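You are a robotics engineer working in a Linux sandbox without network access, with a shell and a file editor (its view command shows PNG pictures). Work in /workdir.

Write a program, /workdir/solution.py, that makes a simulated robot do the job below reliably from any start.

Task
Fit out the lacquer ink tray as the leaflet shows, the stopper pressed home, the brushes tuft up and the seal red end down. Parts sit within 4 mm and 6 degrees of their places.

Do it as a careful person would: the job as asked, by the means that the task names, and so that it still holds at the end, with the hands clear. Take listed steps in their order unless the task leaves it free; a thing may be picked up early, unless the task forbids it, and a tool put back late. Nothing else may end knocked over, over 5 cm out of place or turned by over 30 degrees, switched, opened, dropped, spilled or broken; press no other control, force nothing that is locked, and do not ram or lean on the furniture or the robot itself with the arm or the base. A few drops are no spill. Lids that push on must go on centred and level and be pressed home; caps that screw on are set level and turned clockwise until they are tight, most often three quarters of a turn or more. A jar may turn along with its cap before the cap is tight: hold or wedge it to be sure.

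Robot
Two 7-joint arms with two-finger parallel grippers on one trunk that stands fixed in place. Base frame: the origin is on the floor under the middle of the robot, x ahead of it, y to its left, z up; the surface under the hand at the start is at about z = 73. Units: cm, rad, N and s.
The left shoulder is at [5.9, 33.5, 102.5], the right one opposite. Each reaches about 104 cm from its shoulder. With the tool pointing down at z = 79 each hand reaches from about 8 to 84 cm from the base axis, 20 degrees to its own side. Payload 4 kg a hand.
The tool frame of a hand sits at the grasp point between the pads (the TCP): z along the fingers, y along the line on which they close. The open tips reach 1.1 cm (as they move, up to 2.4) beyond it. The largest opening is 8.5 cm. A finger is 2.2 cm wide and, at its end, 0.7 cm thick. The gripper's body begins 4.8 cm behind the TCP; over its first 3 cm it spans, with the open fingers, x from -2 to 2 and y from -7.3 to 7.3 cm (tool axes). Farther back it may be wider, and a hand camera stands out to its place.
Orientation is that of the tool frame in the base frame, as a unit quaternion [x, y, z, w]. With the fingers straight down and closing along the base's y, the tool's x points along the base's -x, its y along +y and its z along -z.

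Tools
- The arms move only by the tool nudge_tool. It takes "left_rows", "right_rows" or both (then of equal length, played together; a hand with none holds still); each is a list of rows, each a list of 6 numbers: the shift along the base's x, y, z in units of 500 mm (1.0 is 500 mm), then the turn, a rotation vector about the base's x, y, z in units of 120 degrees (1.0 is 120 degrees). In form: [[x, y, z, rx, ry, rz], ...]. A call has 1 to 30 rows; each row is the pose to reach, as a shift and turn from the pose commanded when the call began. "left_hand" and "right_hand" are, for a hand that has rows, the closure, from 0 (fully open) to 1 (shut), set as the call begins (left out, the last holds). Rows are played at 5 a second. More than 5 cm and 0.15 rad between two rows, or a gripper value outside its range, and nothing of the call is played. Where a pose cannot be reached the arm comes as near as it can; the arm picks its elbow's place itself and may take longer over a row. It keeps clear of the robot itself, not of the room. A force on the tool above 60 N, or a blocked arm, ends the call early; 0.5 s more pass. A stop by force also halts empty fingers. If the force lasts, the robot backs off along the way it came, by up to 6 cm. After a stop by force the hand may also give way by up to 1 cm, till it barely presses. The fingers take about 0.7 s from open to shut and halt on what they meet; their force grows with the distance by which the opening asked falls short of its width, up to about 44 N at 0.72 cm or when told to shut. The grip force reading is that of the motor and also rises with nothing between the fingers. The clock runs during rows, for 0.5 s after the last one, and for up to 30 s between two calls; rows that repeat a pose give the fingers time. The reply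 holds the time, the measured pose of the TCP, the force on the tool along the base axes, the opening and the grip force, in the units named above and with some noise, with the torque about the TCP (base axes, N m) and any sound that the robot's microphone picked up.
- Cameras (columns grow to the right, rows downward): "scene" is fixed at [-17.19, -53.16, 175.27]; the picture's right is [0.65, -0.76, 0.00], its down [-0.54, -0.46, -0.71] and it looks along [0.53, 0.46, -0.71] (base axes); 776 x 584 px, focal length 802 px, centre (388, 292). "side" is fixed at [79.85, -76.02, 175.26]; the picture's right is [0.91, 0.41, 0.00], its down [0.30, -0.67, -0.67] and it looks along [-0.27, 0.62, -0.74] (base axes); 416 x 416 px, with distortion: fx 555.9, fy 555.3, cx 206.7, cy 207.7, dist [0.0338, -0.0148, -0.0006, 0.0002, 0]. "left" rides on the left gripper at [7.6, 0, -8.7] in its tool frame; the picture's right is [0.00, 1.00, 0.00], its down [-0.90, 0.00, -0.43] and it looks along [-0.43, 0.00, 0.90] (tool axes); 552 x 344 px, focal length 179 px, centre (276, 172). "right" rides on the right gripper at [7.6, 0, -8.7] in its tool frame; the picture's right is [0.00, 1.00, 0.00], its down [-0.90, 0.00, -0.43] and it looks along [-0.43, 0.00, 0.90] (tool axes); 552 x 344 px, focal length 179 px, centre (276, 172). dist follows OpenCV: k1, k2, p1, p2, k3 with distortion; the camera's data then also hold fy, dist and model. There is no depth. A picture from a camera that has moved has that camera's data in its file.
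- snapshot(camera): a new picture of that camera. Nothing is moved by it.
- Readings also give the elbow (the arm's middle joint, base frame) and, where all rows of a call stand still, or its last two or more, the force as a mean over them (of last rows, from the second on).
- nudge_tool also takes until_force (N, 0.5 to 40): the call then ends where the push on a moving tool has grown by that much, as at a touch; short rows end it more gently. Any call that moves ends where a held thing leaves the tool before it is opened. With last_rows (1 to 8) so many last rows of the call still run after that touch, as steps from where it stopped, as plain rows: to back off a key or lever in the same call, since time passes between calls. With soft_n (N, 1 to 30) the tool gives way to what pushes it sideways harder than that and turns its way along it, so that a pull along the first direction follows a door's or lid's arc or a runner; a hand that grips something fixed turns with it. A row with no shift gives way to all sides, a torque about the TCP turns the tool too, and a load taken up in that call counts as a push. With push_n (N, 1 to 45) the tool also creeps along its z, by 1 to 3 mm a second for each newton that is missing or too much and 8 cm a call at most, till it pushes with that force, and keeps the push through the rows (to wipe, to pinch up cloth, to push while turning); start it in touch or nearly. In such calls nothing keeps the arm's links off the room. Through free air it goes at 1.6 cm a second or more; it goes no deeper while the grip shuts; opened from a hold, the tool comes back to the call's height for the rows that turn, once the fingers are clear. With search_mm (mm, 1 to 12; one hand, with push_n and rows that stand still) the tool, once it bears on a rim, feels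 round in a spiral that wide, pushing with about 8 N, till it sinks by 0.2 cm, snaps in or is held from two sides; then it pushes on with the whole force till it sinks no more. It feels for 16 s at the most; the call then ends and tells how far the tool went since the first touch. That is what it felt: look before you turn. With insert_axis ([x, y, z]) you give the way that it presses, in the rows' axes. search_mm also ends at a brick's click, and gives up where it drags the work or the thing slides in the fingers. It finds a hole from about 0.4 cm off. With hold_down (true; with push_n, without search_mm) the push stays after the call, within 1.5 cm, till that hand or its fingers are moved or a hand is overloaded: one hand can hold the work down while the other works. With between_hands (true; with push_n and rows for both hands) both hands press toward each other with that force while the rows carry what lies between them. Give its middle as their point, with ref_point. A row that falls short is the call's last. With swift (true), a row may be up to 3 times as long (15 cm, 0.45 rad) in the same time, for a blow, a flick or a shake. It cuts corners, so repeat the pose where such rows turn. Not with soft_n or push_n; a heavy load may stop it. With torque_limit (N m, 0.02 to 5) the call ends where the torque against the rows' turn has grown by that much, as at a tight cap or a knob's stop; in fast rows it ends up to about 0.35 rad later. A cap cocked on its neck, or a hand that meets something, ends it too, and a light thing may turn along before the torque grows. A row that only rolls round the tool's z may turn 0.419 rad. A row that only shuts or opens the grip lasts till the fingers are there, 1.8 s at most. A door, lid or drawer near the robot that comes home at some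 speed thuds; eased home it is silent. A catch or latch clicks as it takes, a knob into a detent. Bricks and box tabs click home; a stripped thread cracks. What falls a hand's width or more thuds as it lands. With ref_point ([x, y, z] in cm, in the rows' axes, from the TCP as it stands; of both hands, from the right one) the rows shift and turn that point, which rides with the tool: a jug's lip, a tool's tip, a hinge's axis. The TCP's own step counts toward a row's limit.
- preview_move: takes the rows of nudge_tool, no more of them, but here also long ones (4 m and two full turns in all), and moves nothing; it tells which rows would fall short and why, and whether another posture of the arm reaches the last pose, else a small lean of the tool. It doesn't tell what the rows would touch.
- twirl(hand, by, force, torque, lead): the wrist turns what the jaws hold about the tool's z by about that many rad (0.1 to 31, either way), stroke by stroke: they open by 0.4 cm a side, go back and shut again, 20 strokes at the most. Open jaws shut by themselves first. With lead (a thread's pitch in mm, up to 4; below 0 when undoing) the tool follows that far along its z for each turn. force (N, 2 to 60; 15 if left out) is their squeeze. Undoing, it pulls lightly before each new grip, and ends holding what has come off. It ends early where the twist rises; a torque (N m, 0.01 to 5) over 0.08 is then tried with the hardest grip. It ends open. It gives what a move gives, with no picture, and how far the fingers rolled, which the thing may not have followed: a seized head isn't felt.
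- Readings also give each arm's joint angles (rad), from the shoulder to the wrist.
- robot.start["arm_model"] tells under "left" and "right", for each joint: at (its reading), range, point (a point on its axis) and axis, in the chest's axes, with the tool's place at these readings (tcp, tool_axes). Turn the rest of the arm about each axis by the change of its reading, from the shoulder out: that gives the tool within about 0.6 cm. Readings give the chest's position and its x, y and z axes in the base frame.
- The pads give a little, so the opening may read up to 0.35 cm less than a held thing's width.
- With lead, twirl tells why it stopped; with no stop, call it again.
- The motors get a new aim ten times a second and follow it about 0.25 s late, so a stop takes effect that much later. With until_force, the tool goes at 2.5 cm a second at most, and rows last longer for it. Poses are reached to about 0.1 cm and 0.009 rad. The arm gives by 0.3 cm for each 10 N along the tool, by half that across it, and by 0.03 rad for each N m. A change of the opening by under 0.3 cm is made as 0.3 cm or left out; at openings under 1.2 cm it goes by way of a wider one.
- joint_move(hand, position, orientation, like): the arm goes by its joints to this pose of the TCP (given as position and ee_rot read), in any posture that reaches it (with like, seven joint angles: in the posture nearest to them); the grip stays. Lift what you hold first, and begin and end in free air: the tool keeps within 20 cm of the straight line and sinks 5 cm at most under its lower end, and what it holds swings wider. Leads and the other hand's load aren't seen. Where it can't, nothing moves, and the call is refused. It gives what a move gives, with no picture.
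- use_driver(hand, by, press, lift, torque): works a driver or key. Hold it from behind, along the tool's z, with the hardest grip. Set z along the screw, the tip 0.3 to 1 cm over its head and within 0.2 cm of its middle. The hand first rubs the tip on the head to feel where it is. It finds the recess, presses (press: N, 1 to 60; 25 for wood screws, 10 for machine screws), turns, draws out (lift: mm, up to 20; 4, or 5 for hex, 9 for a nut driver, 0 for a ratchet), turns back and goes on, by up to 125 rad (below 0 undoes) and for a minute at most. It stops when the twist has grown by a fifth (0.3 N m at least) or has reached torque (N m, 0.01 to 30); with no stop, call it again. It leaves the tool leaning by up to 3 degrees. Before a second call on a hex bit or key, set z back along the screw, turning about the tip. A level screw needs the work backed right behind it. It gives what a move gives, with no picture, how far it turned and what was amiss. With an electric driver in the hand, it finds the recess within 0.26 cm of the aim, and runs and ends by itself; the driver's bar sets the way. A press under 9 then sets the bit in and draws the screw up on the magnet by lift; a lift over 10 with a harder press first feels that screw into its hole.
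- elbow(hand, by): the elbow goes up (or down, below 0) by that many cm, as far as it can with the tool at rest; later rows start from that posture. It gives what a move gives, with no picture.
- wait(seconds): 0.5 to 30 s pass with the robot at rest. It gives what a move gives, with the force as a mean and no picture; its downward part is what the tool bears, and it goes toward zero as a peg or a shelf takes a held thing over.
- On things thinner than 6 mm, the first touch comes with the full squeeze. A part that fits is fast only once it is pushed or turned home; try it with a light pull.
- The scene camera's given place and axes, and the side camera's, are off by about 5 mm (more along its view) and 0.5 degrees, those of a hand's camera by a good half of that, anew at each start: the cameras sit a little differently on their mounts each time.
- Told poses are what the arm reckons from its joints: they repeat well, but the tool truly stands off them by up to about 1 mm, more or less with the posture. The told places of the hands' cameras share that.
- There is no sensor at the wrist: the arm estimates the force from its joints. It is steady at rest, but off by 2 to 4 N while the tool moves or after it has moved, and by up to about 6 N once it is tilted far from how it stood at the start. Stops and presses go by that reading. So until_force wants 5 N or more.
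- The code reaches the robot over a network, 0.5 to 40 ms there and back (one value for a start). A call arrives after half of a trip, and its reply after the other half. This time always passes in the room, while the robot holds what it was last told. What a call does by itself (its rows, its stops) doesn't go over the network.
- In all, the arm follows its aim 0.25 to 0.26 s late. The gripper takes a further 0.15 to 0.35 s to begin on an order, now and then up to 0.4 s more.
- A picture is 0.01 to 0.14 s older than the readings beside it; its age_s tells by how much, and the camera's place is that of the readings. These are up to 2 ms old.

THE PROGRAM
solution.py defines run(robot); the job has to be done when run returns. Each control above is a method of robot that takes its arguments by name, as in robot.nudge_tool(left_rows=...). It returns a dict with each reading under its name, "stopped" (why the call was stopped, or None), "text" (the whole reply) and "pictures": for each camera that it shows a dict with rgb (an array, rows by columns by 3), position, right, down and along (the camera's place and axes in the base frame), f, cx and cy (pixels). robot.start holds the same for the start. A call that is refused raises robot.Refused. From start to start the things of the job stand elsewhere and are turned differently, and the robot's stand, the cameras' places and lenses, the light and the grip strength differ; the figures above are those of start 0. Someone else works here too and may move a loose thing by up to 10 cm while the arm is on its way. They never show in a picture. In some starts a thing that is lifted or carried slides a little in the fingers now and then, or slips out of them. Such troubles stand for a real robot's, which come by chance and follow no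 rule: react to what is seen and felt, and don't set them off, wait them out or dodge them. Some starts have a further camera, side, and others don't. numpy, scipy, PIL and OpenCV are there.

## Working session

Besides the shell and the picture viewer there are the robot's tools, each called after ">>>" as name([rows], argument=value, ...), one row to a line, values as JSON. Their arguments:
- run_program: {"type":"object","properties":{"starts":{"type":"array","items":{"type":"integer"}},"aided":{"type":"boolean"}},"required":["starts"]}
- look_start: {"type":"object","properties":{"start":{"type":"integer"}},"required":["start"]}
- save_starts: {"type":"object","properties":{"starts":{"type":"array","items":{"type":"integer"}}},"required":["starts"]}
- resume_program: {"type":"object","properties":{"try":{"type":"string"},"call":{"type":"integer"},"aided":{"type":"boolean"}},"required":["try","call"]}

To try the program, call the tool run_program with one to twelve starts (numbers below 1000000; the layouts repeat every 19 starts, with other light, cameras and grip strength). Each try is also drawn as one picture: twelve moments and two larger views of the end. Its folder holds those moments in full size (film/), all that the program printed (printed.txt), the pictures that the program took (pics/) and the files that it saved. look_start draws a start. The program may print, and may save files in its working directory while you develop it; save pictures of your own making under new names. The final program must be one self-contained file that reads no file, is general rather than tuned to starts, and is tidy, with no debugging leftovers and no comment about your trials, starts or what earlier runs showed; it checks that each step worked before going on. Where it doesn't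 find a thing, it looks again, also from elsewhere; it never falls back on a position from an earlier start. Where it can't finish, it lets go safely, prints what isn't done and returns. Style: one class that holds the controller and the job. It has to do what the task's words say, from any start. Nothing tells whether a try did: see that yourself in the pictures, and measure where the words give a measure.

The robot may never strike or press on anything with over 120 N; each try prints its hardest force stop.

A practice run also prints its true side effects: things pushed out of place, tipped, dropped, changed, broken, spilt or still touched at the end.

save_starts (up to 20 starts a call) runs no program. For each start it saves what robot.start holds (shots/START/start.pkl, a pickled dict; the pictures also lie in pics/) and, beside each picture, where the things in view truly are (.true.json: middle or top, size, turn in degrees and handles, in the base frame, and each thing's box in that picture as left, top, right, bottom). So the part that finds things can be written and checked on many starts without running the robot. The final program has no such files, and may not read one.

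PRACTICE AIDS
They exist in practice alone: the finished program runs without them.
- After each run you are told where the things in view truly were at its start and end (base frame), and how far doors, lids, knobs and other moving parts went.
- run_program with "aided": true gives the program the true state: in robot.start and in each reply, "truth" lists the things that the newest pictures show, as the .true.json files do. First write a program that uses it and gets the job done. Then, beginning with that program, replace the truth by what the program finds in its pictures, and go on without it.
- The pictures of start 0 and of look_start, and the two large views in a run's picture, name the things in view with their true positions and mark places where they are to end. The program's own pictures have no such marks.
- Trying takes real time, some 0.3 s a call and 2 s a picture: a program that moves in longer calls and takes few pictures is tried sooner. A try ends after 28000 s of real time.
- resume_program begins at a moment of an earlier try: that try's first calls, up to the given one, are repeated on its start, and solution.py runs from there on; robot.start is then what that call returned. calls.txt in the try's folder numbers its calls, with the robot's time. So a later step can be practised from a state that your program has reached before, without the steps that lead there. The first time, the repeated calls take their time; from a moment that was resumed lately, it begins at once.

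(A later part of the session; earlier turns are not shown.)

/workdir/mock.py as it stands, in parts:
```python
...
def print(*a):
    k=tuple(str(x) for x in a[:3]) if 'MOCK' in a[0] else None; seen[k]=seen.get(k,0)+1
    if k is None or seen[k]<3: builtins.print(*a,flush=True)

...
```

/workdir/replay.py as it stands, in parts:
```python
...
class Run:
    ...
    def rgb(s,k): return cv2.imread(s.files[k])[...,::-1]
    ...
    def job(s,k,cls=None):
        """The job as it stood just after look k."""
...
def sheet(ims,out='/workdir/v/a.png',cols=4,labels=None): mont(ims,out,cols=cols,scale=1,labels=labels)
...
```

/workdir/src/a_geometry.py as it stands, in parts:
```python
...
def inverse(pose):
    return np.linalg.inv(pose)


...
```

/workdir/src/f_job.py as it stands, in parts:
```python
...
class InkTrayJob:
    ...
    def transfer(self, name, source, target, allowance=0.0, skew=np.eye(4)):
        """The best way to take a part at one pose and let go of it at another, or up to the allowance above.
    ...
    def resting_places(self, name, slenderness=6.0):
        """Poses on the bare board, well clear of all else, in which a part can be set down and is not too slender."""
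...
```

```bash
cd /workdir; cat src/b_models.py; cat replay.py; ls runs/020_start73/pics | tail -20
```

```text
# ------------------------------------------------------------------------------------- models
# The tray's frame has its origin on the board under the tray's middle, x to the right and y away
# from the robot. A part's frame has its origin under the part's middle.

TABLE_HEIGHT, BOARD, FLOOR, WALL = 73.0, 0.9, 0.6, 2.0
SLOT_X, SLOT_Y = -2.4, 2.5
HOLE_DEPTH = 2.7

# How each material looks beside the board: its brightness, redness and yellowness (all logarithmic),
# and the spreads of its brightness, saturation and hue.
COLOURS = {
    "other": (0.0, 0.1, 0.1, 0.9, 0.35, 0.3),
    "board": (0.0, 0.14, 0.19, 0.22, 0.04, 0.016),
    "table": (0.5, 0.09, 0.21, 0.25, 0.06, 0.018),
    "paper": (0.5, 0.01, 0.0, 0.4, 0.08, 0.05),
    "gripper": (-0.65, 0.01, -0.01, 0.6, 0.07, 0.08),
    "lacquer": (-1.0, 0.11, 0.01, 0.45, 0.16, 0.08),
    "red lacquer": (-0.46, 0.87, 0.09, 0.3, 0.2, 0.05),
    "beech": (0.0, 0.26, 0.39, 0.28, 0.06, 0.02),
    "paulownia": (0.18, 0.1, 0.215, 0.36, 0.06, 0.022),
    "stone": (-0.45, 0.14, -0.09, 0.45, 0.04, 0.055),
    "wood": (0.1, 0.25, 0.36, 0.5, 0.075, 0.022),
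    "white": (0.38, 0.001, 0.015, 0.42, 0.05, 0.05),
    "paste": (-0.59, 1.0, 0.04, 0.25, 0.12, 0.05),
    "cobalt": (-0.25, -0.22, -0.45, 0.25, 0.13, 0.05),
    "copper": (-0.11, 0.49, 0.38, 0.42, 0.15, 0.045),
    "hole": (-1.6, 0.3, 0.15, 0.35, 0.17, 0.12),
    "brass": (-0.18, 0.22, 0.72, 0.45, 0.22, 0.05),
    "vermilion": (-0.25, 0.84, 0.25, 0.35, 0.2, 0.11),
    "walnut": (-0.45, 0.25, 0.19, 0.38, 0.11, 0.04),
    "ebony": (-0.75, 0.19, 0.23, 0.42, 0.14, 0.05),
    "horn": (-0.85, 0.1, 0.1, 0.45, 0.1, 0.05),
    "jade": (0.05, -0.21, 0.24, 0.28, 0.05, 0.055),
    "bamboo": (0.05, 0.2, 0.47, 0.25, 0.06, 0.022),
}
MATERIALS = list(COLOURS)
# Backgrounds that can pass for a material when they are in shadow or mirror the room.
LOOK_ALIKES = {"paulownia": ["table", "paper"], "ebony": ["board", "lacquer", "walnut"],
               "horn": ["board", "lacquer", "walnut"]}
BOARD_COLOUR = -1.15, 0.26, 0.25
RACK_BASE = block(17.0, 3.0, (0.0, 0.4), "beech", (23.0, 14.0))
# The strokes of the two gold characters on the ink stick, each from one x and y to another.
INSCRIPTION = [(0.03, 1.8, 0.03, 0.4), (-0.45, 1.5, 0.57, 1.5), (-0.65, 1.08, 0.7, 1.08),
               (-0.38, 1.72, -0.6, 1.33), (-0.05, 0.98, -0.63, 0.5), (0.1, 0.98, 0.68, 0.5),
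               (0.03, -0.62, 0.03, -1.9), (-0.48, -0.62, -0.48, -1.0), (0.52, -0.62, 0.52, -1.0),
               (-0.48, -0.62, 0.52, -0.62), (-0.48, -0.98, 0.52, -0.98), (-0.52, -1.15, 0.55, -1.15),
               (-0.65, -1.33, 0.68, -1.33), (-0.6, -1.53, 0.63, -1.53), (-0.52, -1.72, 0.55, -1.72),
               (-0.65, -1.92, 0.68, -1.92)]
CLUTTER = box((-80.0, -40.0), (-16.0, 44.0), (0.0, 7.0), "other")
FINGER_SHADE = box((-1.1, 1.1), (-0.7, 0.7), (-6.0, 2.3), "gripper")
# The edges of the open gripper that show best in its camera, in the tool's frame.
GRIPPER_OUTLINE = wire_model([(-0.87, 4.2, 0.98, -0.88, 4.18, -2.16), (-0.93, 4.22, -2.6, -1.02, 4.28, -2.66),
                              (1.2, 4.35, -0.22, 1.18, 4.37, -2.54), (1.23, 4.84, 0.2, 1.25, 4.84, -2.4),
                              (1.22, 4.52, -2.74, 1.17, 4.89, -2.71), (0.82, 5.52, -1.33, 0.8, 5.54, -2.31),
                              (0.82, 5.98, -3.18, 0.82, 6.51, -3.38), (1.33, 7.24, -4.39, 1.36, 6.97, -6.3),
                              (1.68, 3.02, -4.83, 1.73, 2.24, -5.75), (0.82, 1.84, -5.08, 0.86, 2.15, -5.32),
                              (1.08, 0.69, -4.89, 1.09, 1.23, -4.88)])


def tray_solids():
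    """The floor, the walls, and the linings that have the slots for the dividers."""
    height, slot = (FLOOR, WALL - 0.05), 0.35
    solids = [box((-9.3, 9.3), (-9.5, 9.5), (0.0, FLOOR), "lacquer"),
              box((-8.6, 8.6), (-8.8, 8.8), (0.1, FLOOR + 0.002), "red lacquer")]
    solids += [box(xs, (-9.5, 9.5), height, "lacquer") for xs in ((-9.3, -8.9), (8.5, 9.3))]
    solids += [box((-9.3, 9.3), ys, height, "lacquer") for ys in ((-9.5, -9.1), (9.1, 9.5))]
    solids.append(box((4.1, 4.5), (-8.7, 8.7), height, "lacquer"))
    for ys in ((-9.2, -8.7), (8.7, 9.2)):
        solids += [box(xs, ys, height, "lacquer") for xs in ((-8.5, SLOT_X - slot), (SLOT_X + slot, 8.5))]
    for xs in ((-9.0, -8.5), (3.7, 4.2)):
        solids += [box(xs, ys, height, "lacquer") for ys in ((-9.2, SLOT_Y - slot), (SLOT_Y + slot, 9.2))]
    return solids


def fixture_solids():
    """The board's rack, cleats and stopper block."""
    solids = [block(17.0, 3.0, (0.0, 3.2), "beech", (23.0, 14.0)),
              block(1.8, 1.8, (0.0, 1.2), "beech", (-27.6, 15.0))]
    solids += [block(4.0, 0.6, (0.0, 0.8), "beech", (-17.0, y)) for y in (8.5, 13.5)]
    solids += [block(2.4, 0.4, (0.0, 0.5), "beech", (x * reach, y + side))
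               for y, reach in ((14.0, 4.5), (18.0, 7.1)) for x in (-1, 1) for side in (-0.55, 0.55)]
    return solids


def ground_solids():
    """The board, the table, and the room that the leaflet takes."""
    return [box((-33.0, 33.0), (-12.0, 20.0), (-BOARD, 0.0), "board"),
            box((-80.0, 39.0), (-16.0, 44.0), (-4.0, -BOARD), "table"),
            wedge((-21.0, 21.0), [(22.1, -BOARD), (41.5, -BOARD), (38.0, 25.6), (37.2, 25.6)], "paper")]


def gripper_solids(gap):
    """The gripper and the wrist in the tool's frame; the two pads come first."""
    tip, half = fingertip(gap), gap / 2
    outline = [(-1.1, tip - 3.75), (1.1, tip - 3.75), (1.1, tip - 0.4), (0.7, tip), (-0.7, tip), (-1.1, tip - 0.4)]
    knuckle = (5.9 + 0.16 * gap, -5.8 - 0.3 * gap)
    finger = [prism(*([(x, y, z) for x, z in outline] for y in (half + 0.7, half)), "gripper"),
              box((-0.8, 0.8), (half + 0.7, half + 1.3), (tip - 4.2, tip - 0.6), "gripper"),
              wedge((-1.4, 1.4), [(half + 0.1, tip - 4.9), (half + 3.0, tip - 4.9), (half + 2.9, tip - 3.7),
                                  (half + 1.2, tip - 2.9), (half + 0.1, tip - 3.7)], "gripper"),
              wedge((-1.95, 1.95), [(0.6, -9.0), (knuckle[0], knuckle[1] - 1.0), (knuckle[0], knuckle[1] + 0.5),
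                                    (half + 2.9, tip - 4.2), (half + 0.1, tip - 3.9), (0.6, -5.5)], "gripper")]
    pairs = zip(finger, placed(turn("z", 180), finger))
    return [solid for pair in pairs for solid in pair] + [
        prism([(-3.1, -4.2, -9.5), (3.1, -4.2, -9.5), (3.1, 4.2, -9.5), (-3.1, 4.2, -9.5)],
              [(-2.0, -3.2, -4.8), (2.0, -3.2, -4.8), (2.0, 3.2, -4.8), (-2.0, 3.2, -4.8)], "gripper"),
        drum(3.9, (-24.0, -9.5), "gripper"), drum(5.2, (-37.0, -24.0), "gripper"),
        box((3.7, 9.5), (-1.3, 1.3), (-11.8, -7.7), "gripper"),
        box((3.0, 7.4), (-4.6, 4.6), (-16.0, -13.5), "gripper"),
        box((-5.6, -3.1), (-1.5, 1.5), (-11.3, -7.8), "gripper")]


def fingertip(gap):
    """How far the fingers reach beyond the tool's point at this opening."""
    return np.sqrt(5.71 ** 2 - (gap / 2 - 0.49) ** 2) - 3.2


def pinch(width, xs, zs, frame=np.eye(4), span=(-30.0, 30.0), passing=False):
    """Two sides of a part that the pads can take, closing along the frame's y.

    They bear on the rectangle of xs and zs, and must themselves stay within the span of z.
    A passing hold serves only to offer the part to the other hand.
    """
    return SimpleNamespace(width=width, xs=xs, zs=zs, frame=frame, span=span, passing=passing)


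def mark(strokes, blur, reach, height, colour):
    """The telltale for a pattern of strokes on a part's top, which shows as a change toward this colour."""
    axes = [np.linspace(-half, half, 2 * round(1.5 * half / blur) + 1) for half in reach]
    points = np.stack(np.meshgrid(*axes, [height]), -1)[:, :, 0]
    ink = np.vstack([np.linspace(stroke[:2], stroke[2:], 30) for stroke in strokes])
    distances = np.linalg.norm(points[..., None, :2] - ink, axis=-1).min(-1)
    pattern = np.exp(-(distances / blur) ** 2 / 2)
    return functools.partial(mark_score, SimpleNamespace(points=points, pattern=pattern, colour=np.array(colour)))


def kit():
    """The tray and its parts, in the order in which they are looked for.

    A part has its seat in the frame of its host and goes in by its depth, with some play; a tall one stands in a
    hole. It is in its guides once less than snug is left of that way, and the fingers may leave it the last
    allowance. It is the same after 1 / turns of a full turn, and can lie in any of its attitudes, the usual one
    first. It is easily taken for its twins; its telltale scores each of them, and is seen best from its aspects.
    The fingers should take it near its balance point, the more so the greater its heft.
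    """
    def part(solids, host, seat, depth, turns, pinches, attitudes=(), twins=(), aspects=((0, 0, 1), (0, 0, -1)),
             telltale=None, heft=0.15, balance=None, play=0.08, spacing=0.3):
        model = model_of(solids, spacing)
        centre = model.middle if balance is None else np.array([0.0, 0.0, balance])
        return SimpleNamespace(
            **vars(model), host=host, seat=seat, depth=depth, allowance=min(depth - 0.5, 0.9),
            tall=depth > 2.0, snug=1.5 if depth > 2.0 else min(0.45, 0.55 * depth), play=play,
            pinches=pinches, heft=heft, balance=centre,
            symmetries=np.array([turn("z", 360 * k / turns) for k in range(turns)]), attitudes=attitudes or [erect],
            twins=[shift(*centre) @ twin @ shift(*-centre) for twin in twins], aspects=unit(np.array(aspects, float)),
            telltale=telltale or functools.partial(shape_score, model))

    def divider(length, notch_at, bridge, seat, turns):
        solids = [box((-length / 2, notch_at - 0.36), (-0.29, 0.29), (0.0, 1.4), "paulownia"),
                  box((notch_at + 0.36, length / 2), (-0.29, 0.29), (0.0, 1.4), "paulownia"),
                  block(0.74, 0.58, bridge, "paulownia", (notch_at, 0.0))]
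        notch = functools.partial(notch_score, model_of(solids, 0.3), np.array([notch_at, 0.0, 1.4 - np.mean(bridge)]))
        pinches = [pinch(0.6, (-length / 2, length / 2), (0.0, 1.4))]
        pinches += [pinch(1.4, (x, x), (-0.29, 0.29), shift(z=0.7) @ turn("x", 90), passing=True) for x in (-4.6, 4.6)]
        return part(solids, "tray", seat, 1.4, turns, pinches, [erect, turn("x", 90)],
                    flips[1:2] if turns == 2 else flips, around[::2], notch, heft=0.3)

    def dish(floor, inner, zs, material, seat_x, turns, **more):
        walls = [box(xs, (-5.28, 5.28), zs, material) for xs in ((-2.77, -inner[0]), (inner[0], 2.77))]
        walls += [box((-inner[0], inner[0]), ys, zs, material) for ys in ((-5.28, -inner[1]), (inner[1], 5.28))]
        return part([floor, *walls], "tray", shift(seat_x, -3.25, FLOOR), 1.4, turns,
                    [pinch(5.58, (-5.28, 5.28), (0.0, zs[1]), across)], spacing=0.4, **more)

    def brush(radius, ferrule, belly, length, material, seat_y):
        solids = [drum((radius - 0.1, radius), (0.0, 0.1), material), drum(radius, (0.1, ferrule), material),
                  drum(radius, (ferrule, ferrule + 1.5), "horn"), drum(radius, (ferrule + 1.5, belly), "white"),
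                  drum((radius, 0.08), (belly, length), "white")]
        return part(solids, "stand", shift(0, seat_y, 3.6 - HOLE_DEPTH), HOLE_DEPTH, 24,
                    [pinch(2 * radius, (0.0, 0.0), (0.0, ferrule), span=(0.0, ferrule))], [erect, turn("y", 90)],
                    aspects=around, balance=6.0, spacing=0.45)

    erect, across, flips = np.eye(4), turn("z", 90), [turn(axis, 180) for axis in "zxy"]
    around = [(0, 1, 0), (1, 0, 0), (0, -1, 0), (-1, 0, 0)]
    basin = wedge((-2.2, 2.2), [(-4.7, 0.0), (4.7, 0.0), (4.7, 1.3), (1.7, 2.2), (-4.7, 2.2)], "stone")
    well = mark([(-2, 3.2, -2, 4.4), (-2, 4.4, 2, 4.4), (2, 4.4, 2, 3.2)], 0.6, (1.9, 4.3), 2.2, (-1, 0, 0))
    inscription = mark(INSCRIPTION, 0.08, (0.9, 2.3), 1.49, (1, -0.33, 0.33))
    spout = placed(shift(1.66, 0.0, 2.22) @ turn("y", 40), [drum((0.22, 0.17), (0.0, 1.38), "copper")])
    holes = [block(1.7, 1.7, (3.59, 3.603), "hole", (0.0, -6.3))]
    holes += [drum(radius, (3.59, 3.603), "hole", (0.0, y)) for radius, y in ((0.63, 6.3), (0.53, 2.1), (0.43, -2.1))]
    return {
        "tray": part(tray_solids(), None, None, 0.0, 1, [], spacing=0.7),
        "stand": part([block(3.76, 17.0, (0.0, 3.6), "walnut"), *holes], "tray", shift(6.5, 0, FLOOR), 1.4, 1,
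                      [pinch(3.8, (-8.5, 8.5), (0.0, 3.6), across)], twins=flips[:1], heft=0.5, spacing=0.4),
        "inkstone": dish(basin, (2.2, 4.7), (0.0, 2.48), "stone", 0.8, 1, twins=flips[:1], telltale=well, heft=1.2),
        "rest": dish(block(5.54, 10.56, (0.0, 1.9), "wood"), (1.25, 4.37), (1.9, 2.38), "wood", -5.6, 2, heft=0.5),
        "pot": part([drum(2.6, (0.1, 1.4), "white"), drum(2.3, (0.0, 0.1), "white"), drum(2.1, (1.3, 1.403), "paste"),
                     *hoop(2.1, 2.6, (1.4, 2.47), "white")], "tray", shift(-5.6, 5.75, FLOOR), 1.4, 24,
                    [pinch(5.2, (0.0, 0.0), (0.1, 2.47))], heft=0.5, play=0.3),
        "lid": part([drum((1.9, 2.05), (0.0, 0.5), "white"), drum(2.6, (0.5, 0.8), "cobalt"),
                     drum((2.6, 0.73), (0.8, 1.28), "cobalt"), drum(0.73, (1.28, 2.5), "white")],
                    "pot", shift(z=1.97), 0.5, 24, [pinch(1.48, (0.0, 0.0), (1.3, 2.5), span=(1.35, 30.0))], heft=0.5),
        "dropper": part([drum(2.5, (0.0, 2.15), "copper"), drum((2.45, 0.8), (2.15, 2.5), "copper"),
                         drum(0.8, (2.5, 3.5), "copper"), drum(0.4, (3.49, 3.503), "hole"), *spout],
                        "tray", shift(0.8, 5.75, FLOOR), 1.4, 1,
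                        [pinch(1.56, (0.0, 0.0), (2.5, 3.5), turn("z", yaw), (2.6, 30.0)) for yaw in (-22.5, 22.5)],
                        twins=[turn("z", yaw) for yaw in range(2, 360, 2)], aspects=[(-1, 0, 2)],
                        telltale=functools.partial(shape_score, model_of(spout, 0.12)),
                        heft=0.5, balance=2.0, play=0.4, spacing=0.25),
        "seal": part([block(1.58, 1.58, (0.003, 6.2), "jade"), block(1.5, 1.5, (0.0, 0.03), "paste")],
                     "stand", shift(0, -6.3, 3.6 - HOLE_DEPTH), HOLE_DEPTH, 4, [pinch(1.6, (-0.8, 0.8), (0.0, 6.2))],
                     [erect, turn("y", 90)], flips[1:2], spacing=0.25),
        "ink stick": part([block(2.18, 8.38, (0.0, 1.49), "vermilion")], "rest", shift(z=1.9), 0.5, 1,
                          [pinch(2.2, (-4.19, 4.19), (0.0, 1.49), across),
                           pinch(1.5, (-4.19, 4.19), (-1.09, 1.09), shift(z=0.745) @ across @ turn("x", 90))],
                          [erect, turn("y", 90), turn("x", 90)], flips, [(0, 0, 1)], inscription, heft=0.3),
        "bamboo brush": brush(0.6, 13.5, 16.7, 19.1, "bamboo", 6.3),
        "black brush": brush(0.5, 12.4, 14.9, 17.4, "ebony", 2.1),
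        "red brush": brush(0.4, 11.45, 13.85, 15.7, "vermilion", -2.1),
        "long divider": divider(17.98, SLOT_Y, (0.7, 1.4), shift(SLOT_X, 0, FLOOR) @ turn("z", 90), 1),
        "short divider": divider(12.78, 0.0, (0.0, 0.7), shift(SLOT_X, SLOT_Y, FLOOR), 2),
        "stopper": part([drum((0.28, 0.35), (0.0, 0.12), "brass"), drum(0.35, (0.12, 0.8), "brass"),
                         drum(0.75, (0.8, 1.02), "brass"), drum((0.38, 0.65), (1.02, 1.55), "brass"),
                         drum(0.65, (1.55, 2.38), "brass")], "dropper", shift(z=2.7), 0.8, 24,
                        [pinch(1.3, (0.0, 0.0), (1.55, 2.3), span=(1.05, 30.0)),
                         pinch(2.38, (0.0, 0.0), (0.0, 0.0), shift(z=1.19) @ turn("x", 90)),
                         pinch(1.5, (0.0, 0.0), (0.9, 0.9), span=(-30.0, 1.9))],
                        [turn("y", -94), erect, flips[1]], aspects=around, balance=1.7, spacing=0.14),
    }
from dev import *
class Run:
    def __init__(s,name):
        s.name=name; s.dir='/workdir/runs/'+name; s.S=pickle.load(open(s.dir+'/states.pkl','rb'))
        s.files=[f for f in sorted(glob.glob(s.dir+'/pics/*.png'),key=lambda f:int(os.path.basename(f).split('_')[0])) if not os.path.basename(f).startswith('000')]
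        assert len(s.files)==len(s.S),(len(s.files),len(s.S)); s.cache={}
        s.survey=[st['number'] for k,st in enumerate(s.S[:-1]) if k<24 and (st['tag'] in('overlook','survey') and not st['name'] or st['tag']=='correct_camera' and s.S[k+1]['tag']!='correct_camera')]
    def rgb(s,k): return cv2.imread(s.files[k])[...,::-1]
    def view(s,k,cameras=None):
        st=s.S[k]
        if k not in s.cache:
            rgb=s.rgb(k); v=view_of(dict(st['lens'],rgb=rgb)); v.rgb=rgb; v.hand,v.gap,v.tool,v.number=st['hand'],st['gap'],st['tool'],k; s.cache[k]=v
            if len(s.cache)>40: del s.cache[next(x for x in s.cache if x not in s.survey)]
        v=s.cache[k]; v.pose=v.tool@(cameras or s.S[-1]['cameras'])[v.hand]; return v
    def job(s,k,cls=None):
        """The job as it stood just after look k."""
        st=s.S[k]; j=(cls or InkTrayJob).__new__(cls or InkTrayJob); j.parts=KIT; j.cameras=dict(st['cameras']); j.board_colours=dict(st['colours'])
        j.poses,j.since,j.done,j.missing=dict(st['poses']),dict(st['since']),set(st['done']),set(); j.staged=set(); j.count=k+1; j.handicaps=dict.fromkeys(SIDE,0.0)
        j.hand,j.held,j.hold,j.grasp,j.width=st['hand'],st['held'],st['hold'],st['grasp'],st['width']
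        j.reading={}
        for h in SIDE:
            last=[x for x in s.S[:k+1] if x['hand']==h][-1]
            j.reading.update({h+'_position':last['tool'][:3,3],h+'_ee_rot':Rotation.from_matrix(last['tool'][:3,:3]).as_quat(),h+'_finger_gap':last['gap'],h+'_joint angles':last['joints']})
        j.lay_board(st['board']); j.survey_views=[s.view(x) for x in s.survey if x<=k]
        j.views=[s.view(x) for x in [x for x in range(k+1) if not s.S[x]['held']][-10:]]
        for a,b in st.get('more',{}).items(): setattr(j,a,b)
        return j
    def index(s,name=None,tag=None): return [k for k,st in enumerate(s.S) if name in (None,st['name']) and tag in (None,st['tag'])]
KIT=kit()
def err(pose,n,t):
    if t is None: return ''
    part=KIT[n]; per=360/len(part.symmetries)
    dy=(np.degrees(np.arctan2(pose[1,0],pose[0,0]))-t['yaw']+per/2)%per-per/2 if per>20 else 0
    return '%s y%.1f t%.1f/%d'%(carry(pose,part.middle)-t['centre'],dy,np.degrees(np.arccos(np.clip(pose[2,2],-1,1))),t['tilt'])
def sheet(ims,out='/workdir/v/a.png',cols=4,labels=None): mont(ims,out,cols=cols,scale=1,labels=labels)
def runs(pat): return [Run(os.path.basename(d)) for d in sorted(glob.glob('/workdir/runs/'+pat))]
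def crop(v,c,r,size=200,items=(),gain=.75):
    p,d=project(v,np.array([c],float)); p=p[0]; h=max(r*179/d[0],10); f=size/2/h
    M=np.array([[f,0,size/2-p[0]*f],[0,f,size/2-p[1]*f]])
    im=cv2.warpAffine(np.ascontiguousarray(v.rgb[...,::-1]),M,(size,size),flags=cv2.INTER_CUBIC); im=(255*(im/255.)**gain).astype(np.uint8)
    for (model,pose),col in zip(items,[(0,255,0),(255,0,255),(255,255,0),(0,0,255)]*9):
        q=project(v,carry(pose,model.edges.points[outline(model,pose,v.pose[:3,3])]))[0]@M[:,:2].T+M[:,2]
        for x in q[(abs(q)<5000).all(1)]: cv2.circle(im,(int(round(x[0])),int(round(x[1]))),1,col,-1)
    return im
def fixed_twin(pose,n,t):
    c=[pose@w for w in (np.eye(4),*KIT[n].twins)]
    return min(c,key=lambda p:np.linalg.norm(difference(p,turn('z',t['yaw']))[3:]))
def rectify(v,pose,xs,ys,z,s=24):
    g=np.stack(np.meshgrid(np.arange(*xs,1/s),np.arange(ys[1],ys[0],-1/s),[z]),-1)[:,:,0]
    return sample(np.ascontiguousarray(v.rgb[...,::-1]),project(v,g,pose)[0],cv2.INTER_CUBIC)
def truepose(n,t,az=90):
    p=turn('z',t['yaw']+az)@turn('x',t['tilt'] if t['tilt']>2 else 0)@turn('z',-az)
    return shift(*(np.array(t['centre'])-carry(p,KIT[n].middle)))@p
def surveyed(r,upto):
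    k=r.survey[-1]; j=r.job(k); P=r.S[k+1]['poses']; T=r.S[k+1]['truth']; j.poses={'tray':P['tray']}; j.cameras=r.S[k+1]['cameras']; j.lay_board(P['tray'])
    for n in list(KIT)[1:list(KIT).index(upto)]: j.poses[n]=P[n]; j.since[n]=0
    return j,T
452_right.json
452_right.png
458_right.json
458_right.png
461_right.json
461_right.png
464_right.json
464_right.png
469_right.json
469_right.png
474_left.json
474_left.png
478_left.json
478_left.png
481_left.json
481_left.png
483_left.json
483_left.png
486_left.json
486_left.png
```

```bash
cd /workdir; cat > t_lying.py <<'E'
from replay import *
r=Run('020_start73')
k=90
j=r.job(k)
n='red brush'
print(j.poses[n].round(2)); print(j.board.round(2))
print('in board frame', (inverse(j.board)@j.poses[n]).round(2))
ims=[cv2.resize(r.rgb(x)[...,::-1],None,fx=1,fy=1) for x in (88,89,90,91)]
sheet(ims,cols=2)
import time
t=time.time()
seat=j.seat(n)
print(j.transfer(n,j.poses[n],seat,0.9))
pl=j.resting_places(n); print(len(pl))
for p in pl:
    print(p[:3,3].round(1),p[:3,2].round(2), (lambda x:x and (x.cost,x.hand))(j.transfer(n,p,seat,0.9)), (lambda x:x and (x.cost,x.hand))(j.transfer(n,j.poses[n],p,0.0)))
print(time.time()-t)
E
./py t_lying.py
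```

```text
[[ -0.11   0.32  -0.94  49.83]
 [  0.31  -0.89  -0.34 -19.41]
 [ -0.95  -0.33  -0.    74.29]
 [  0.     0.     0.     1.  ]]
[[ 0.    1.    0.   50.93]
 [-1.    0.    0.    2.05]
 [ 0.    0.    1.   73.9 ]
 [ 0.    0.    0.    1.  ]]
in board frame [[-0.31  0.89  0.34 21.46]
 [-0.11  0.32 -0.94 -1.1 ]
 [-0.95 -0.33 -0.    0.39]
 [ 0.    0.    0.    1.  ]]
None
8
[ 42.8 -19.2  74.3] [1. 0. 0.] (np.float64(6.867005198511396), 'right') None
[ 45.  -24.8  74.3] [0.71 0.71 0.  ] (np.float64(7.908488095730398), 'right') None
[ 50.6 -27.   74.3] [0. 1. 0.] None None
[ 56.2 -24.8  74.3] [-0.71  0.71  0.  ] (np.float64(7.073700741706636), 'right') None
[ 58.4 -19.2  74.3] [-1.  0.  0.] (np.float64(7.640760628934696), 'left') None
[ 56.2 -13.6  74.3] [-0.71 -0.71  0.  ] (np.float64(12.305734657568802), 'right') None
[ 50.6 -11.3  74.3] [-0. -1.  0.] (np.float64(6.491214365589004), 'right') None
[ 45.  -13.6  74.3] [ 0.71 -0.71  0.  ] (np.float64(6.490365776508496), 'right') None
2.2260591983795166
```

View /workdir/v/a.png

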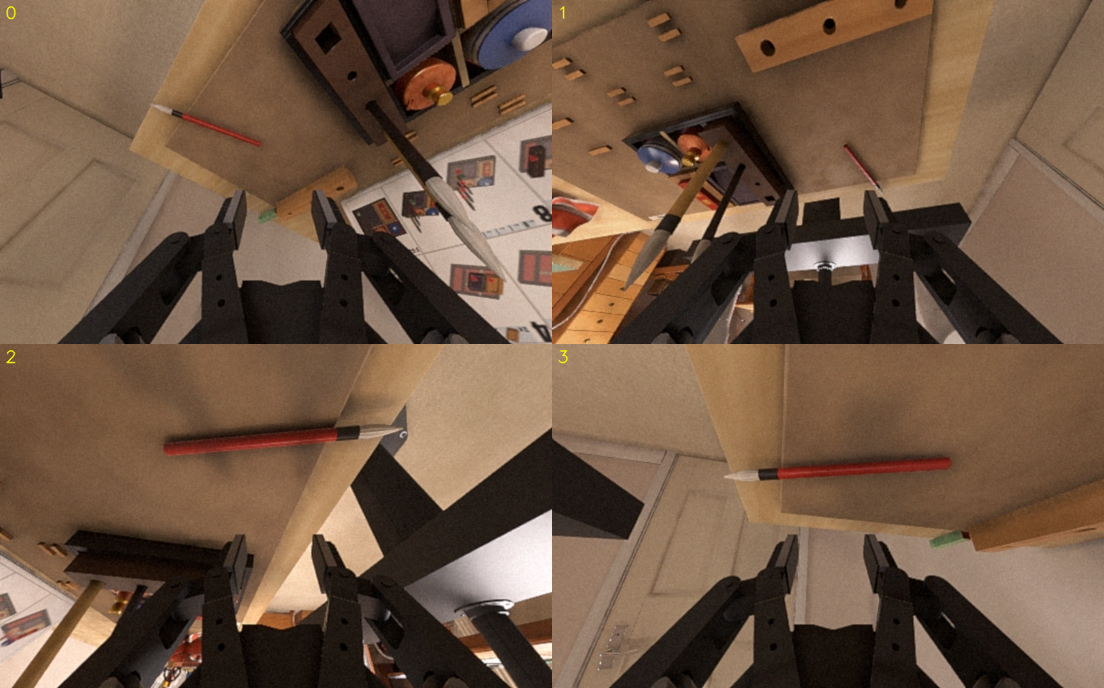

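```bash
cd /workdir; cat src/a_geometry.py | sed -n 1,296p
```

```text
"""Fits out the lacquer ink tray as its leaflet shows.

Every part is modelled by convex solids and found by fitting that model to pictures of the hand
cameras. A planner picks a grasp that is clear both where the part lies and where it belongs,
each part is set in by touch, and every step is checked before the next one begins.
Lengths are in cm, angles in degrees unless said otherwise, and a pose is a 4 x 4 matrix.
"""
import contextlib
import functools
import itertools
from types import SimpleNamespace

import cv2
import numpy as np
from scipy.spatial.transform import Rotation


# ---------------------------------------------------------------------------------- geometry

def shift(x=0.0, y=0.0, z=0.0):
    pose = np.eye(4)
    pose[:3, 3] = x, y, z
    return pose


def turn(axis, degrees):
    pose = np.eye(4)
    i, j = {"x": (1, 2), "y": (2, 0), "z": (0, 1)}[axis]
    cos, sin = np.cos(np.radians(degrees)), np.sin(np.radians(degrees))
    pose[i, i], pose[i, j], pose[j, i], pose[j, j] = cos, -sin, sin, cos
    return pose


def rigid(steps):
    """Poses from six numbers each: a shift and a rotation vector (rad)."""
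    steps = np.asarray(steps, float)
    poses = np.zeros(steps.shape[:-1] + (4, 4))
    poses[..., :3, :3] = Rotation.from_rotvec(steps[..., 3:]).as_matrix()
    poses[..., :3, 3] = steps[..., :3]
    poses[..., 3, 3] = 1.0
    return poses


def stepped(pose, steps, about=None):
    """The pose shifted along the base axes and turned about a point, its origin by default."""
    about = pose[:3, 3] if about is None else about
    return shift(*about) @ rigid(steps) @ shift(*-about) @ pose


def difference(start, end):
    """The step that leads from one pose to another."""
    rotation = Rotation.from_matrix(end[:3, :3] @ start[:3, :3].T)
    return np.r_[end[:3, 3] - start[:3, 3], rotation.as_rotvec()]


def flat(pose, height):
    """The level pose at this height that has the same place and bearing."""
    return shift(*pose[:2, 3], height) @ turn("z", np.degrees(np.arctan2(pose[1, 0], pose[0, 0])))


def inverse(pose):
    return np.linalg.inv(pose)


def carry(pose, points):
    """Points taken through one pose, or through each of a stack of poses."""
    moved = points @ np.swapaxes(pose[..., :3, :3], -1, -2)
    return moved + (pose[:, None, :3, 3] if pose.ndim > 2 and points.ndim > 1 else pose[..., :3, 3])


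def unit(vectors):
    return vectors / np.maximum(np.linalg.norm(vectors, axis=-1, keepdims=True), 1e-9)


def angle(one, other):
    return np.degrees(np.arccos(np.clip(unit(one) @ unit(other), -1.0, 1.0)))


def prism(lower, upper, material):
    """The convex solid between two rings of corners, each running counter-clockwise."""
    corners = np.vstack([lower, upper]).astype(float)
    lower, upper = np.split(corners, 2)
    sides = np.cross(np.roll(lower + upper, -1, 0) - lower - upper, upper - lower)
    top = np.cross(lower[1] - lower[0], lower[2] - lower[1])
    normals = unit(np.vstack([sides, top, -top]))
    return SimpleNamespace(corners=corners, normals=normals, material=material,
                           offsets=(corners @ normals.T).max(0))


def box(xs, ys, zs, material):
    ring = [(xs[0], ys[0]), (xs[1], ys[0]), (xs[1], ys[1]), (xs[0], ys[1])]
    return prism([(*p, zs[0]) for p in ring], [(*p, zs[1]) for p in ring], material)


def block(width, length, zs, material, at=(0.0, 0.0)):
    return box(at[0] + np.array([-0.5, 0.5]) * width, at[1] + np.array([-0.5, 0.5]) * length,
               zs, material)


def drum(radii, zs, material, at=(0.0, 0.0)):
    """An upright cylinder, or with two radii a cone."""
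    radii = np.broadcast_to(radii, 2)
    count = 24 if radii.max() > 1.0 else 16
    phase = np.arange(count) * 2 * np.pi / count
    ring = np.c_[np.cos(phase), np.sin(phase), np.zeros(count)] / np.cos(np.pi / count) ** 0.5
    return prism(*(ring * r + (*at, z) for r, z in zip(radii, zs)), material)


def wedge(xs, ring, material):
    """A solid with this outline in y and z."""
    return prism(*([(x, *p) for p in ring] for x in xs), material)


def hoop(inner, outer, zs, material, count=20):
    """A round wall, made of straight pieces."""
    pieces = []
    for a, b in zip(range(count), range(1, count + 1)):
        ring = [r * np.exp(2j * np.pi * k / count) / np.cos(np.pi / count) ** 0.5
                for r, k in ((inner, a), (outer, a), (outer, b), (inner, b))]
        pieces.append(prism(*([(p.real, p.imag, z) for p in ring] for z in zs), material))
    return pieces


def placed(pose, solids):
    result = []
    for solid in solids:
        normals = solid.normals @ pose[:3, :3].T
        result.append(SimpleNamespace(corners=carry(pose, solid.corners), normals=normals,
                                      offsets=solid.offsets + normals @ pose[:3, 3],
                                      material=solid.material))
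    return result


def clearance(points, solids, limit=3.0):
    """How far each point is from the solids, up to a limit; below 0 it is inside one."""
    result = np.full(len(points), float(limit))
    low, high = points.min(0) - limit, points.max(0) + limit
    for solid in solids:
        if (solid.corners.max(0) > low).all() and (solid.corners.min(0) < high).all():
            result = np.minimum(result, (solid.normals @ points.T - solid.offsets[:, None]).max(0))
    return result


def strike(solid, origin, rays):
    """How far along each ray the solid is met (inf for a miss), and on which face."""
    slope = (solid.normals @ rays.T) + 1e-12
    reach = (solid.offsets - solid.normals @ origin)[:, None] / slope
    enter = np.where(slope < 0, reach, -np.inf)
    near, far = enter.max(0), np.where(slope > 0, reach, np.inf).min(0)
    return np.where((near < far) & (near > 0), near, np.inf), enter.argmax(0)


def edge_points(solids, spacing):
    """Points along all edges of the solids, with the direction and the length that each stands for."""
    rows = []
    for solid in solids:
        lower, upper = np.split(solid.corners, 2)
        for a, b in zip(np.vstack([lower, upper, lower]),
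                        np.vstack([np.roll(lower, -1, 0), np.roll(upper, -1, 0), upper])):
            length = np.linalg.norm(b - a)
            if length > 0.04:
                count = int(length / spacing + 0.987)
                for share in (np.arange(count) + 0.5) / count:
                    rows.append([*(a + share * (b - a)), *((b - a) / length), length / count])
    rows = np.array(rows)
    rows = rows[clearance(rows[:, :3], solids) > -0.004]
    return SimpleNamespace(points=rows[:, :3], along=rows[:, 3:6], length=rows[:, 6])


def face_points(solids, spacing):
    """Points spread evenly over the outside of the solids, with their normals and materials."""
    rows = []
    for solid in solids:
        lower, upper = np.split(solid.corners, 2)
        sides = np.stack([lower, np.roll(lower, -1, 0), np.roll(upper, -1, 0), upper], 1)
        for ring, normal in zip([*sides, upper, lower], solid.normals):
            rows += [[*ring[0], *(b - ring[0]), *(c - b), *normal, MATERIALS.index(solid.material)]
                     for b, c in zip(ring[1:], ring[2:])]
    rows = np.array(rows)
    counts = np.linalg.norm(np.cross(rows[:, 3:6], rows[:, 6:9]), axis=1) / (2 * spacing ** 2)
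    numbers = np.arange(int(counts.sum())) + 0.5
    pick = np.searchsorted(counts.cumsum(), numbers)
    rows, out = rows[pick], np.sqrt((counts.cumsum()[pick] - numbers) / counts[pick])[:, None]
    points = rows[:, :3] + out * (rows[:, 3:6] + (numbers * 0.618034 % 1)[:, None] * rows[:, 6:9])
    bare = clearance(points + 0.001 * rows[:, 9:12], solids) > 0
    return SimpleNamespace(points=points[bare], normals=rows[bare, 9:12], materials=rows[bare, 12].astype(int),
                           area=spacing ** 2)


def model_of(solids, spacing):
    corners = np.vstack([solid.corners for solid in solids])
    return SimpleNamespace(solids=solids, corners=corners, middle=(corners.min(0) + corners.max(0)) / 2,
                           size=np.ptp(corners, axis=0), edges=edge_points(solids, spacing),
                           faces=face_points(solids, spacing))


def wire_model(lines, count=10):
    """A model that has nothing but edges: these lines from one point to another, and their mirror images in y."""
    starts, ends = np.split(np.repeat(np.vstack([lines, np.array(lines) * ((1, -1, 1) * 2)]), count, 0), 2, axis=1)
    shares = (np.arange(len(starts))[:, None] % count + 0.5) / count
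    return SimpleNamespace(solids=[], edges=SimpleNamespace(
        points=starts + shares * (ends - starts), along=unit(ends - starts),
        length=np.linalg.norm(ends - starts, axis=1) / count))


# A relief is a map of the greatest height of the solids over each cell of the working area.
CELL, RELIEF_ORIGIN, RELIEF_SHAPE = 0.1, np.array([10.0, -70.0]), np.array([1000, 1400])


def relief_of(solids, onto=None):
    relief = np.zeros(RELIEF_SHAPE, np.float32) if onto is None else onto.copy()
    for solid in solids:
        low, high = cells(solid.corners.min(0)), cells(solid.corners.max(0)) + 1
        xs, ys = (RELIEF_ORIGIN[k] + CELL * (np.arange(low[k], high[k], dtype=np.float32) + 0.5) for k in (0, 1))
        top, bottom = np.inf, -np.inf
        for (nx, ny, nz), offset in zip(solid.normals, solid.offsets):
            level = ((offset - nx * xs)[:, None] - ny * ys) / (nz if abs(nz) > 1e-4 else 1e-4)
            top, bottom = (top, np.maximum(bottom, level)) if nz < -1e-4 else (np.minimum(top, level), bottom)
        window = relief[low[0]:high[0], low[1]:high[1]]
        window[:] = np.where(top > bottom, np.maximum(window, top), window)
    return relief


def cells(points):
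    return np.clip(((points[..., :2] - RELIEF_ORIGIN) / CELL).astype(int), 0, RELIEF_SHAPE - 1)


def heights(relief, points):
    index = cells(points)
    return relief[index[..., 0], index[..., 1]]


def headroom(relief, points):
    """How far each set of points can sink before it meets the relief."""
    return (points[..., 2] - heights(relief, points)).min(-1)


def widened(relief, margin):
    """The relief with everything grown sideways by the margin, or below 0 shrunk."""
    width = 2 * round(abs(margin) / CELL) + 1
    return (cv2.dilate if margin > 0 else cv2.erode)(relief, np.ones((width, width), np.uint8))


# ------------------------------------------------------------------------------------ the arms

SIDE = {"left": 1.0, "right": -1.0}
SHOULDER = np.array([6.0, 33.0, 102.48])
UPPER_ARM, FOREARM, WRIST = 42.08, 31.43, 30.95
LINK_OFFSETS = 1.18, -1.29
JOINT_LIMITS = np.array([[-3.05, -2.2, -3.05, 0.035, -3.05, -2.04, -3.05],
                         [3.05, 2.2, 3.05, 2.53, 3.05, 2.04, 3.05]])
SWIVELS = np.radians(np.arange(-10, 61, 10.0))
DOWN = np.diag([-1.0, 1.0, -1.0, 1.0])


def mirrored(hand, pose):
    """The right arm is the mirror image of the left one."""
    mirror = np.diag([1.0, SIDE[hand], 1.0, 1.0])
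    return mirror @ pose @ mirror


def postures(hand, tools):
    """For each pose of the tool the most comfortable joint angles, and how awkward even these are."""
    tools = mirrored(hand, tools)[..., None, :3, :]
    up, tool_x, tool_z = np.array([0.0, 0.0, 1.0]), tools[..., 0], tools[..., 2]
    line = aim = tools[..., 3] - WRIST * tool_z - SHOULDER + np.zeros((len(SWIVELS), 1))
    for _ in range(3):
        span = np.linalg.norm(aim, axis=-1, keepdims=True)
        way = aim / span
        outward = unit(np.cross(up, way))
        bulge = np.cos(SWIVELS)[:, None] * np.cross(way, outward) + np.sin(SWIVELS)[:, None] * outward
        cosine = np.clip((UPPER_ARM ** 2 + span ** 2 - FOREARM ** 2) / (2 * UPPER_ARM * span), -1, 0.9999)
        upper = cosine * way + np.sqrt(1 - cosine ** 2) * bulge
        fore = unit(aim - UPPER_ARM * upper)
        axis2, axis4 = unit(np.cross(up, upper)), unit(np.cross(bulge, way))
        aim = line - LINK_OFFSETS[0] * axis2 - LINK_OFFSETS[1] * axis4
    axis6 = unit(np.cross(fore, tool_z))

    def swing(a, b, axis):
        return np.arctan2((np.cross(a, b) * axis).sum(-1), (a * b).sum(-1))

    joints = np.stack([-np.arctan2(upper[..., 1], upper[..., 0]), np.arccos(upper[..., 2]),
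                       swing(axis2, axis4, upper), swing(upper, fore, axis4),
                       swing(axis4, axis6, fore), swing(fore, tool_z, axis6),
                       swing(np.cross(axis6, tool_z), -tool_x, tool_z)], -1)
    room = np.minimum(joints - JOINT_LIMITS[0], JOINT_LIMITS[1] - joints)
    cost = (1.5 * (SWIVELS - 0.35) ** 2 + 6 * (np.maximum(0.45 - room, 0) ** 2).sum(-1)
            + 6 * np.maximum(0.3 - joints[..., 1], 0) ** 2 + 10 * np.maximum(0.6 - joints[..., 5], 0) ** 2
            + 2 * np.maximum(abs(joints[..., 4]) - 0.9, 0) ** 2)
    cost[(room.min(-1) < 0.1) | (span[..., 0] > UPPER_ARM + FOREARM - 0.7) | (joints[..., 1] < 0.1)] = np.inf
    return np.take_along_axis(joints, cost.argmin(-1)[..., None, None], -2)[..., 0, :], cost.min(-1)


def upright(x, y, z, yaw=0.0, lean=0.0):
    """A pose of the tool that points down, leaning away from its camera's side by the lean."""
    return shift(x, y, z) @ turn("z", yaw) @ turn("y", -lean) @ DOWN
```

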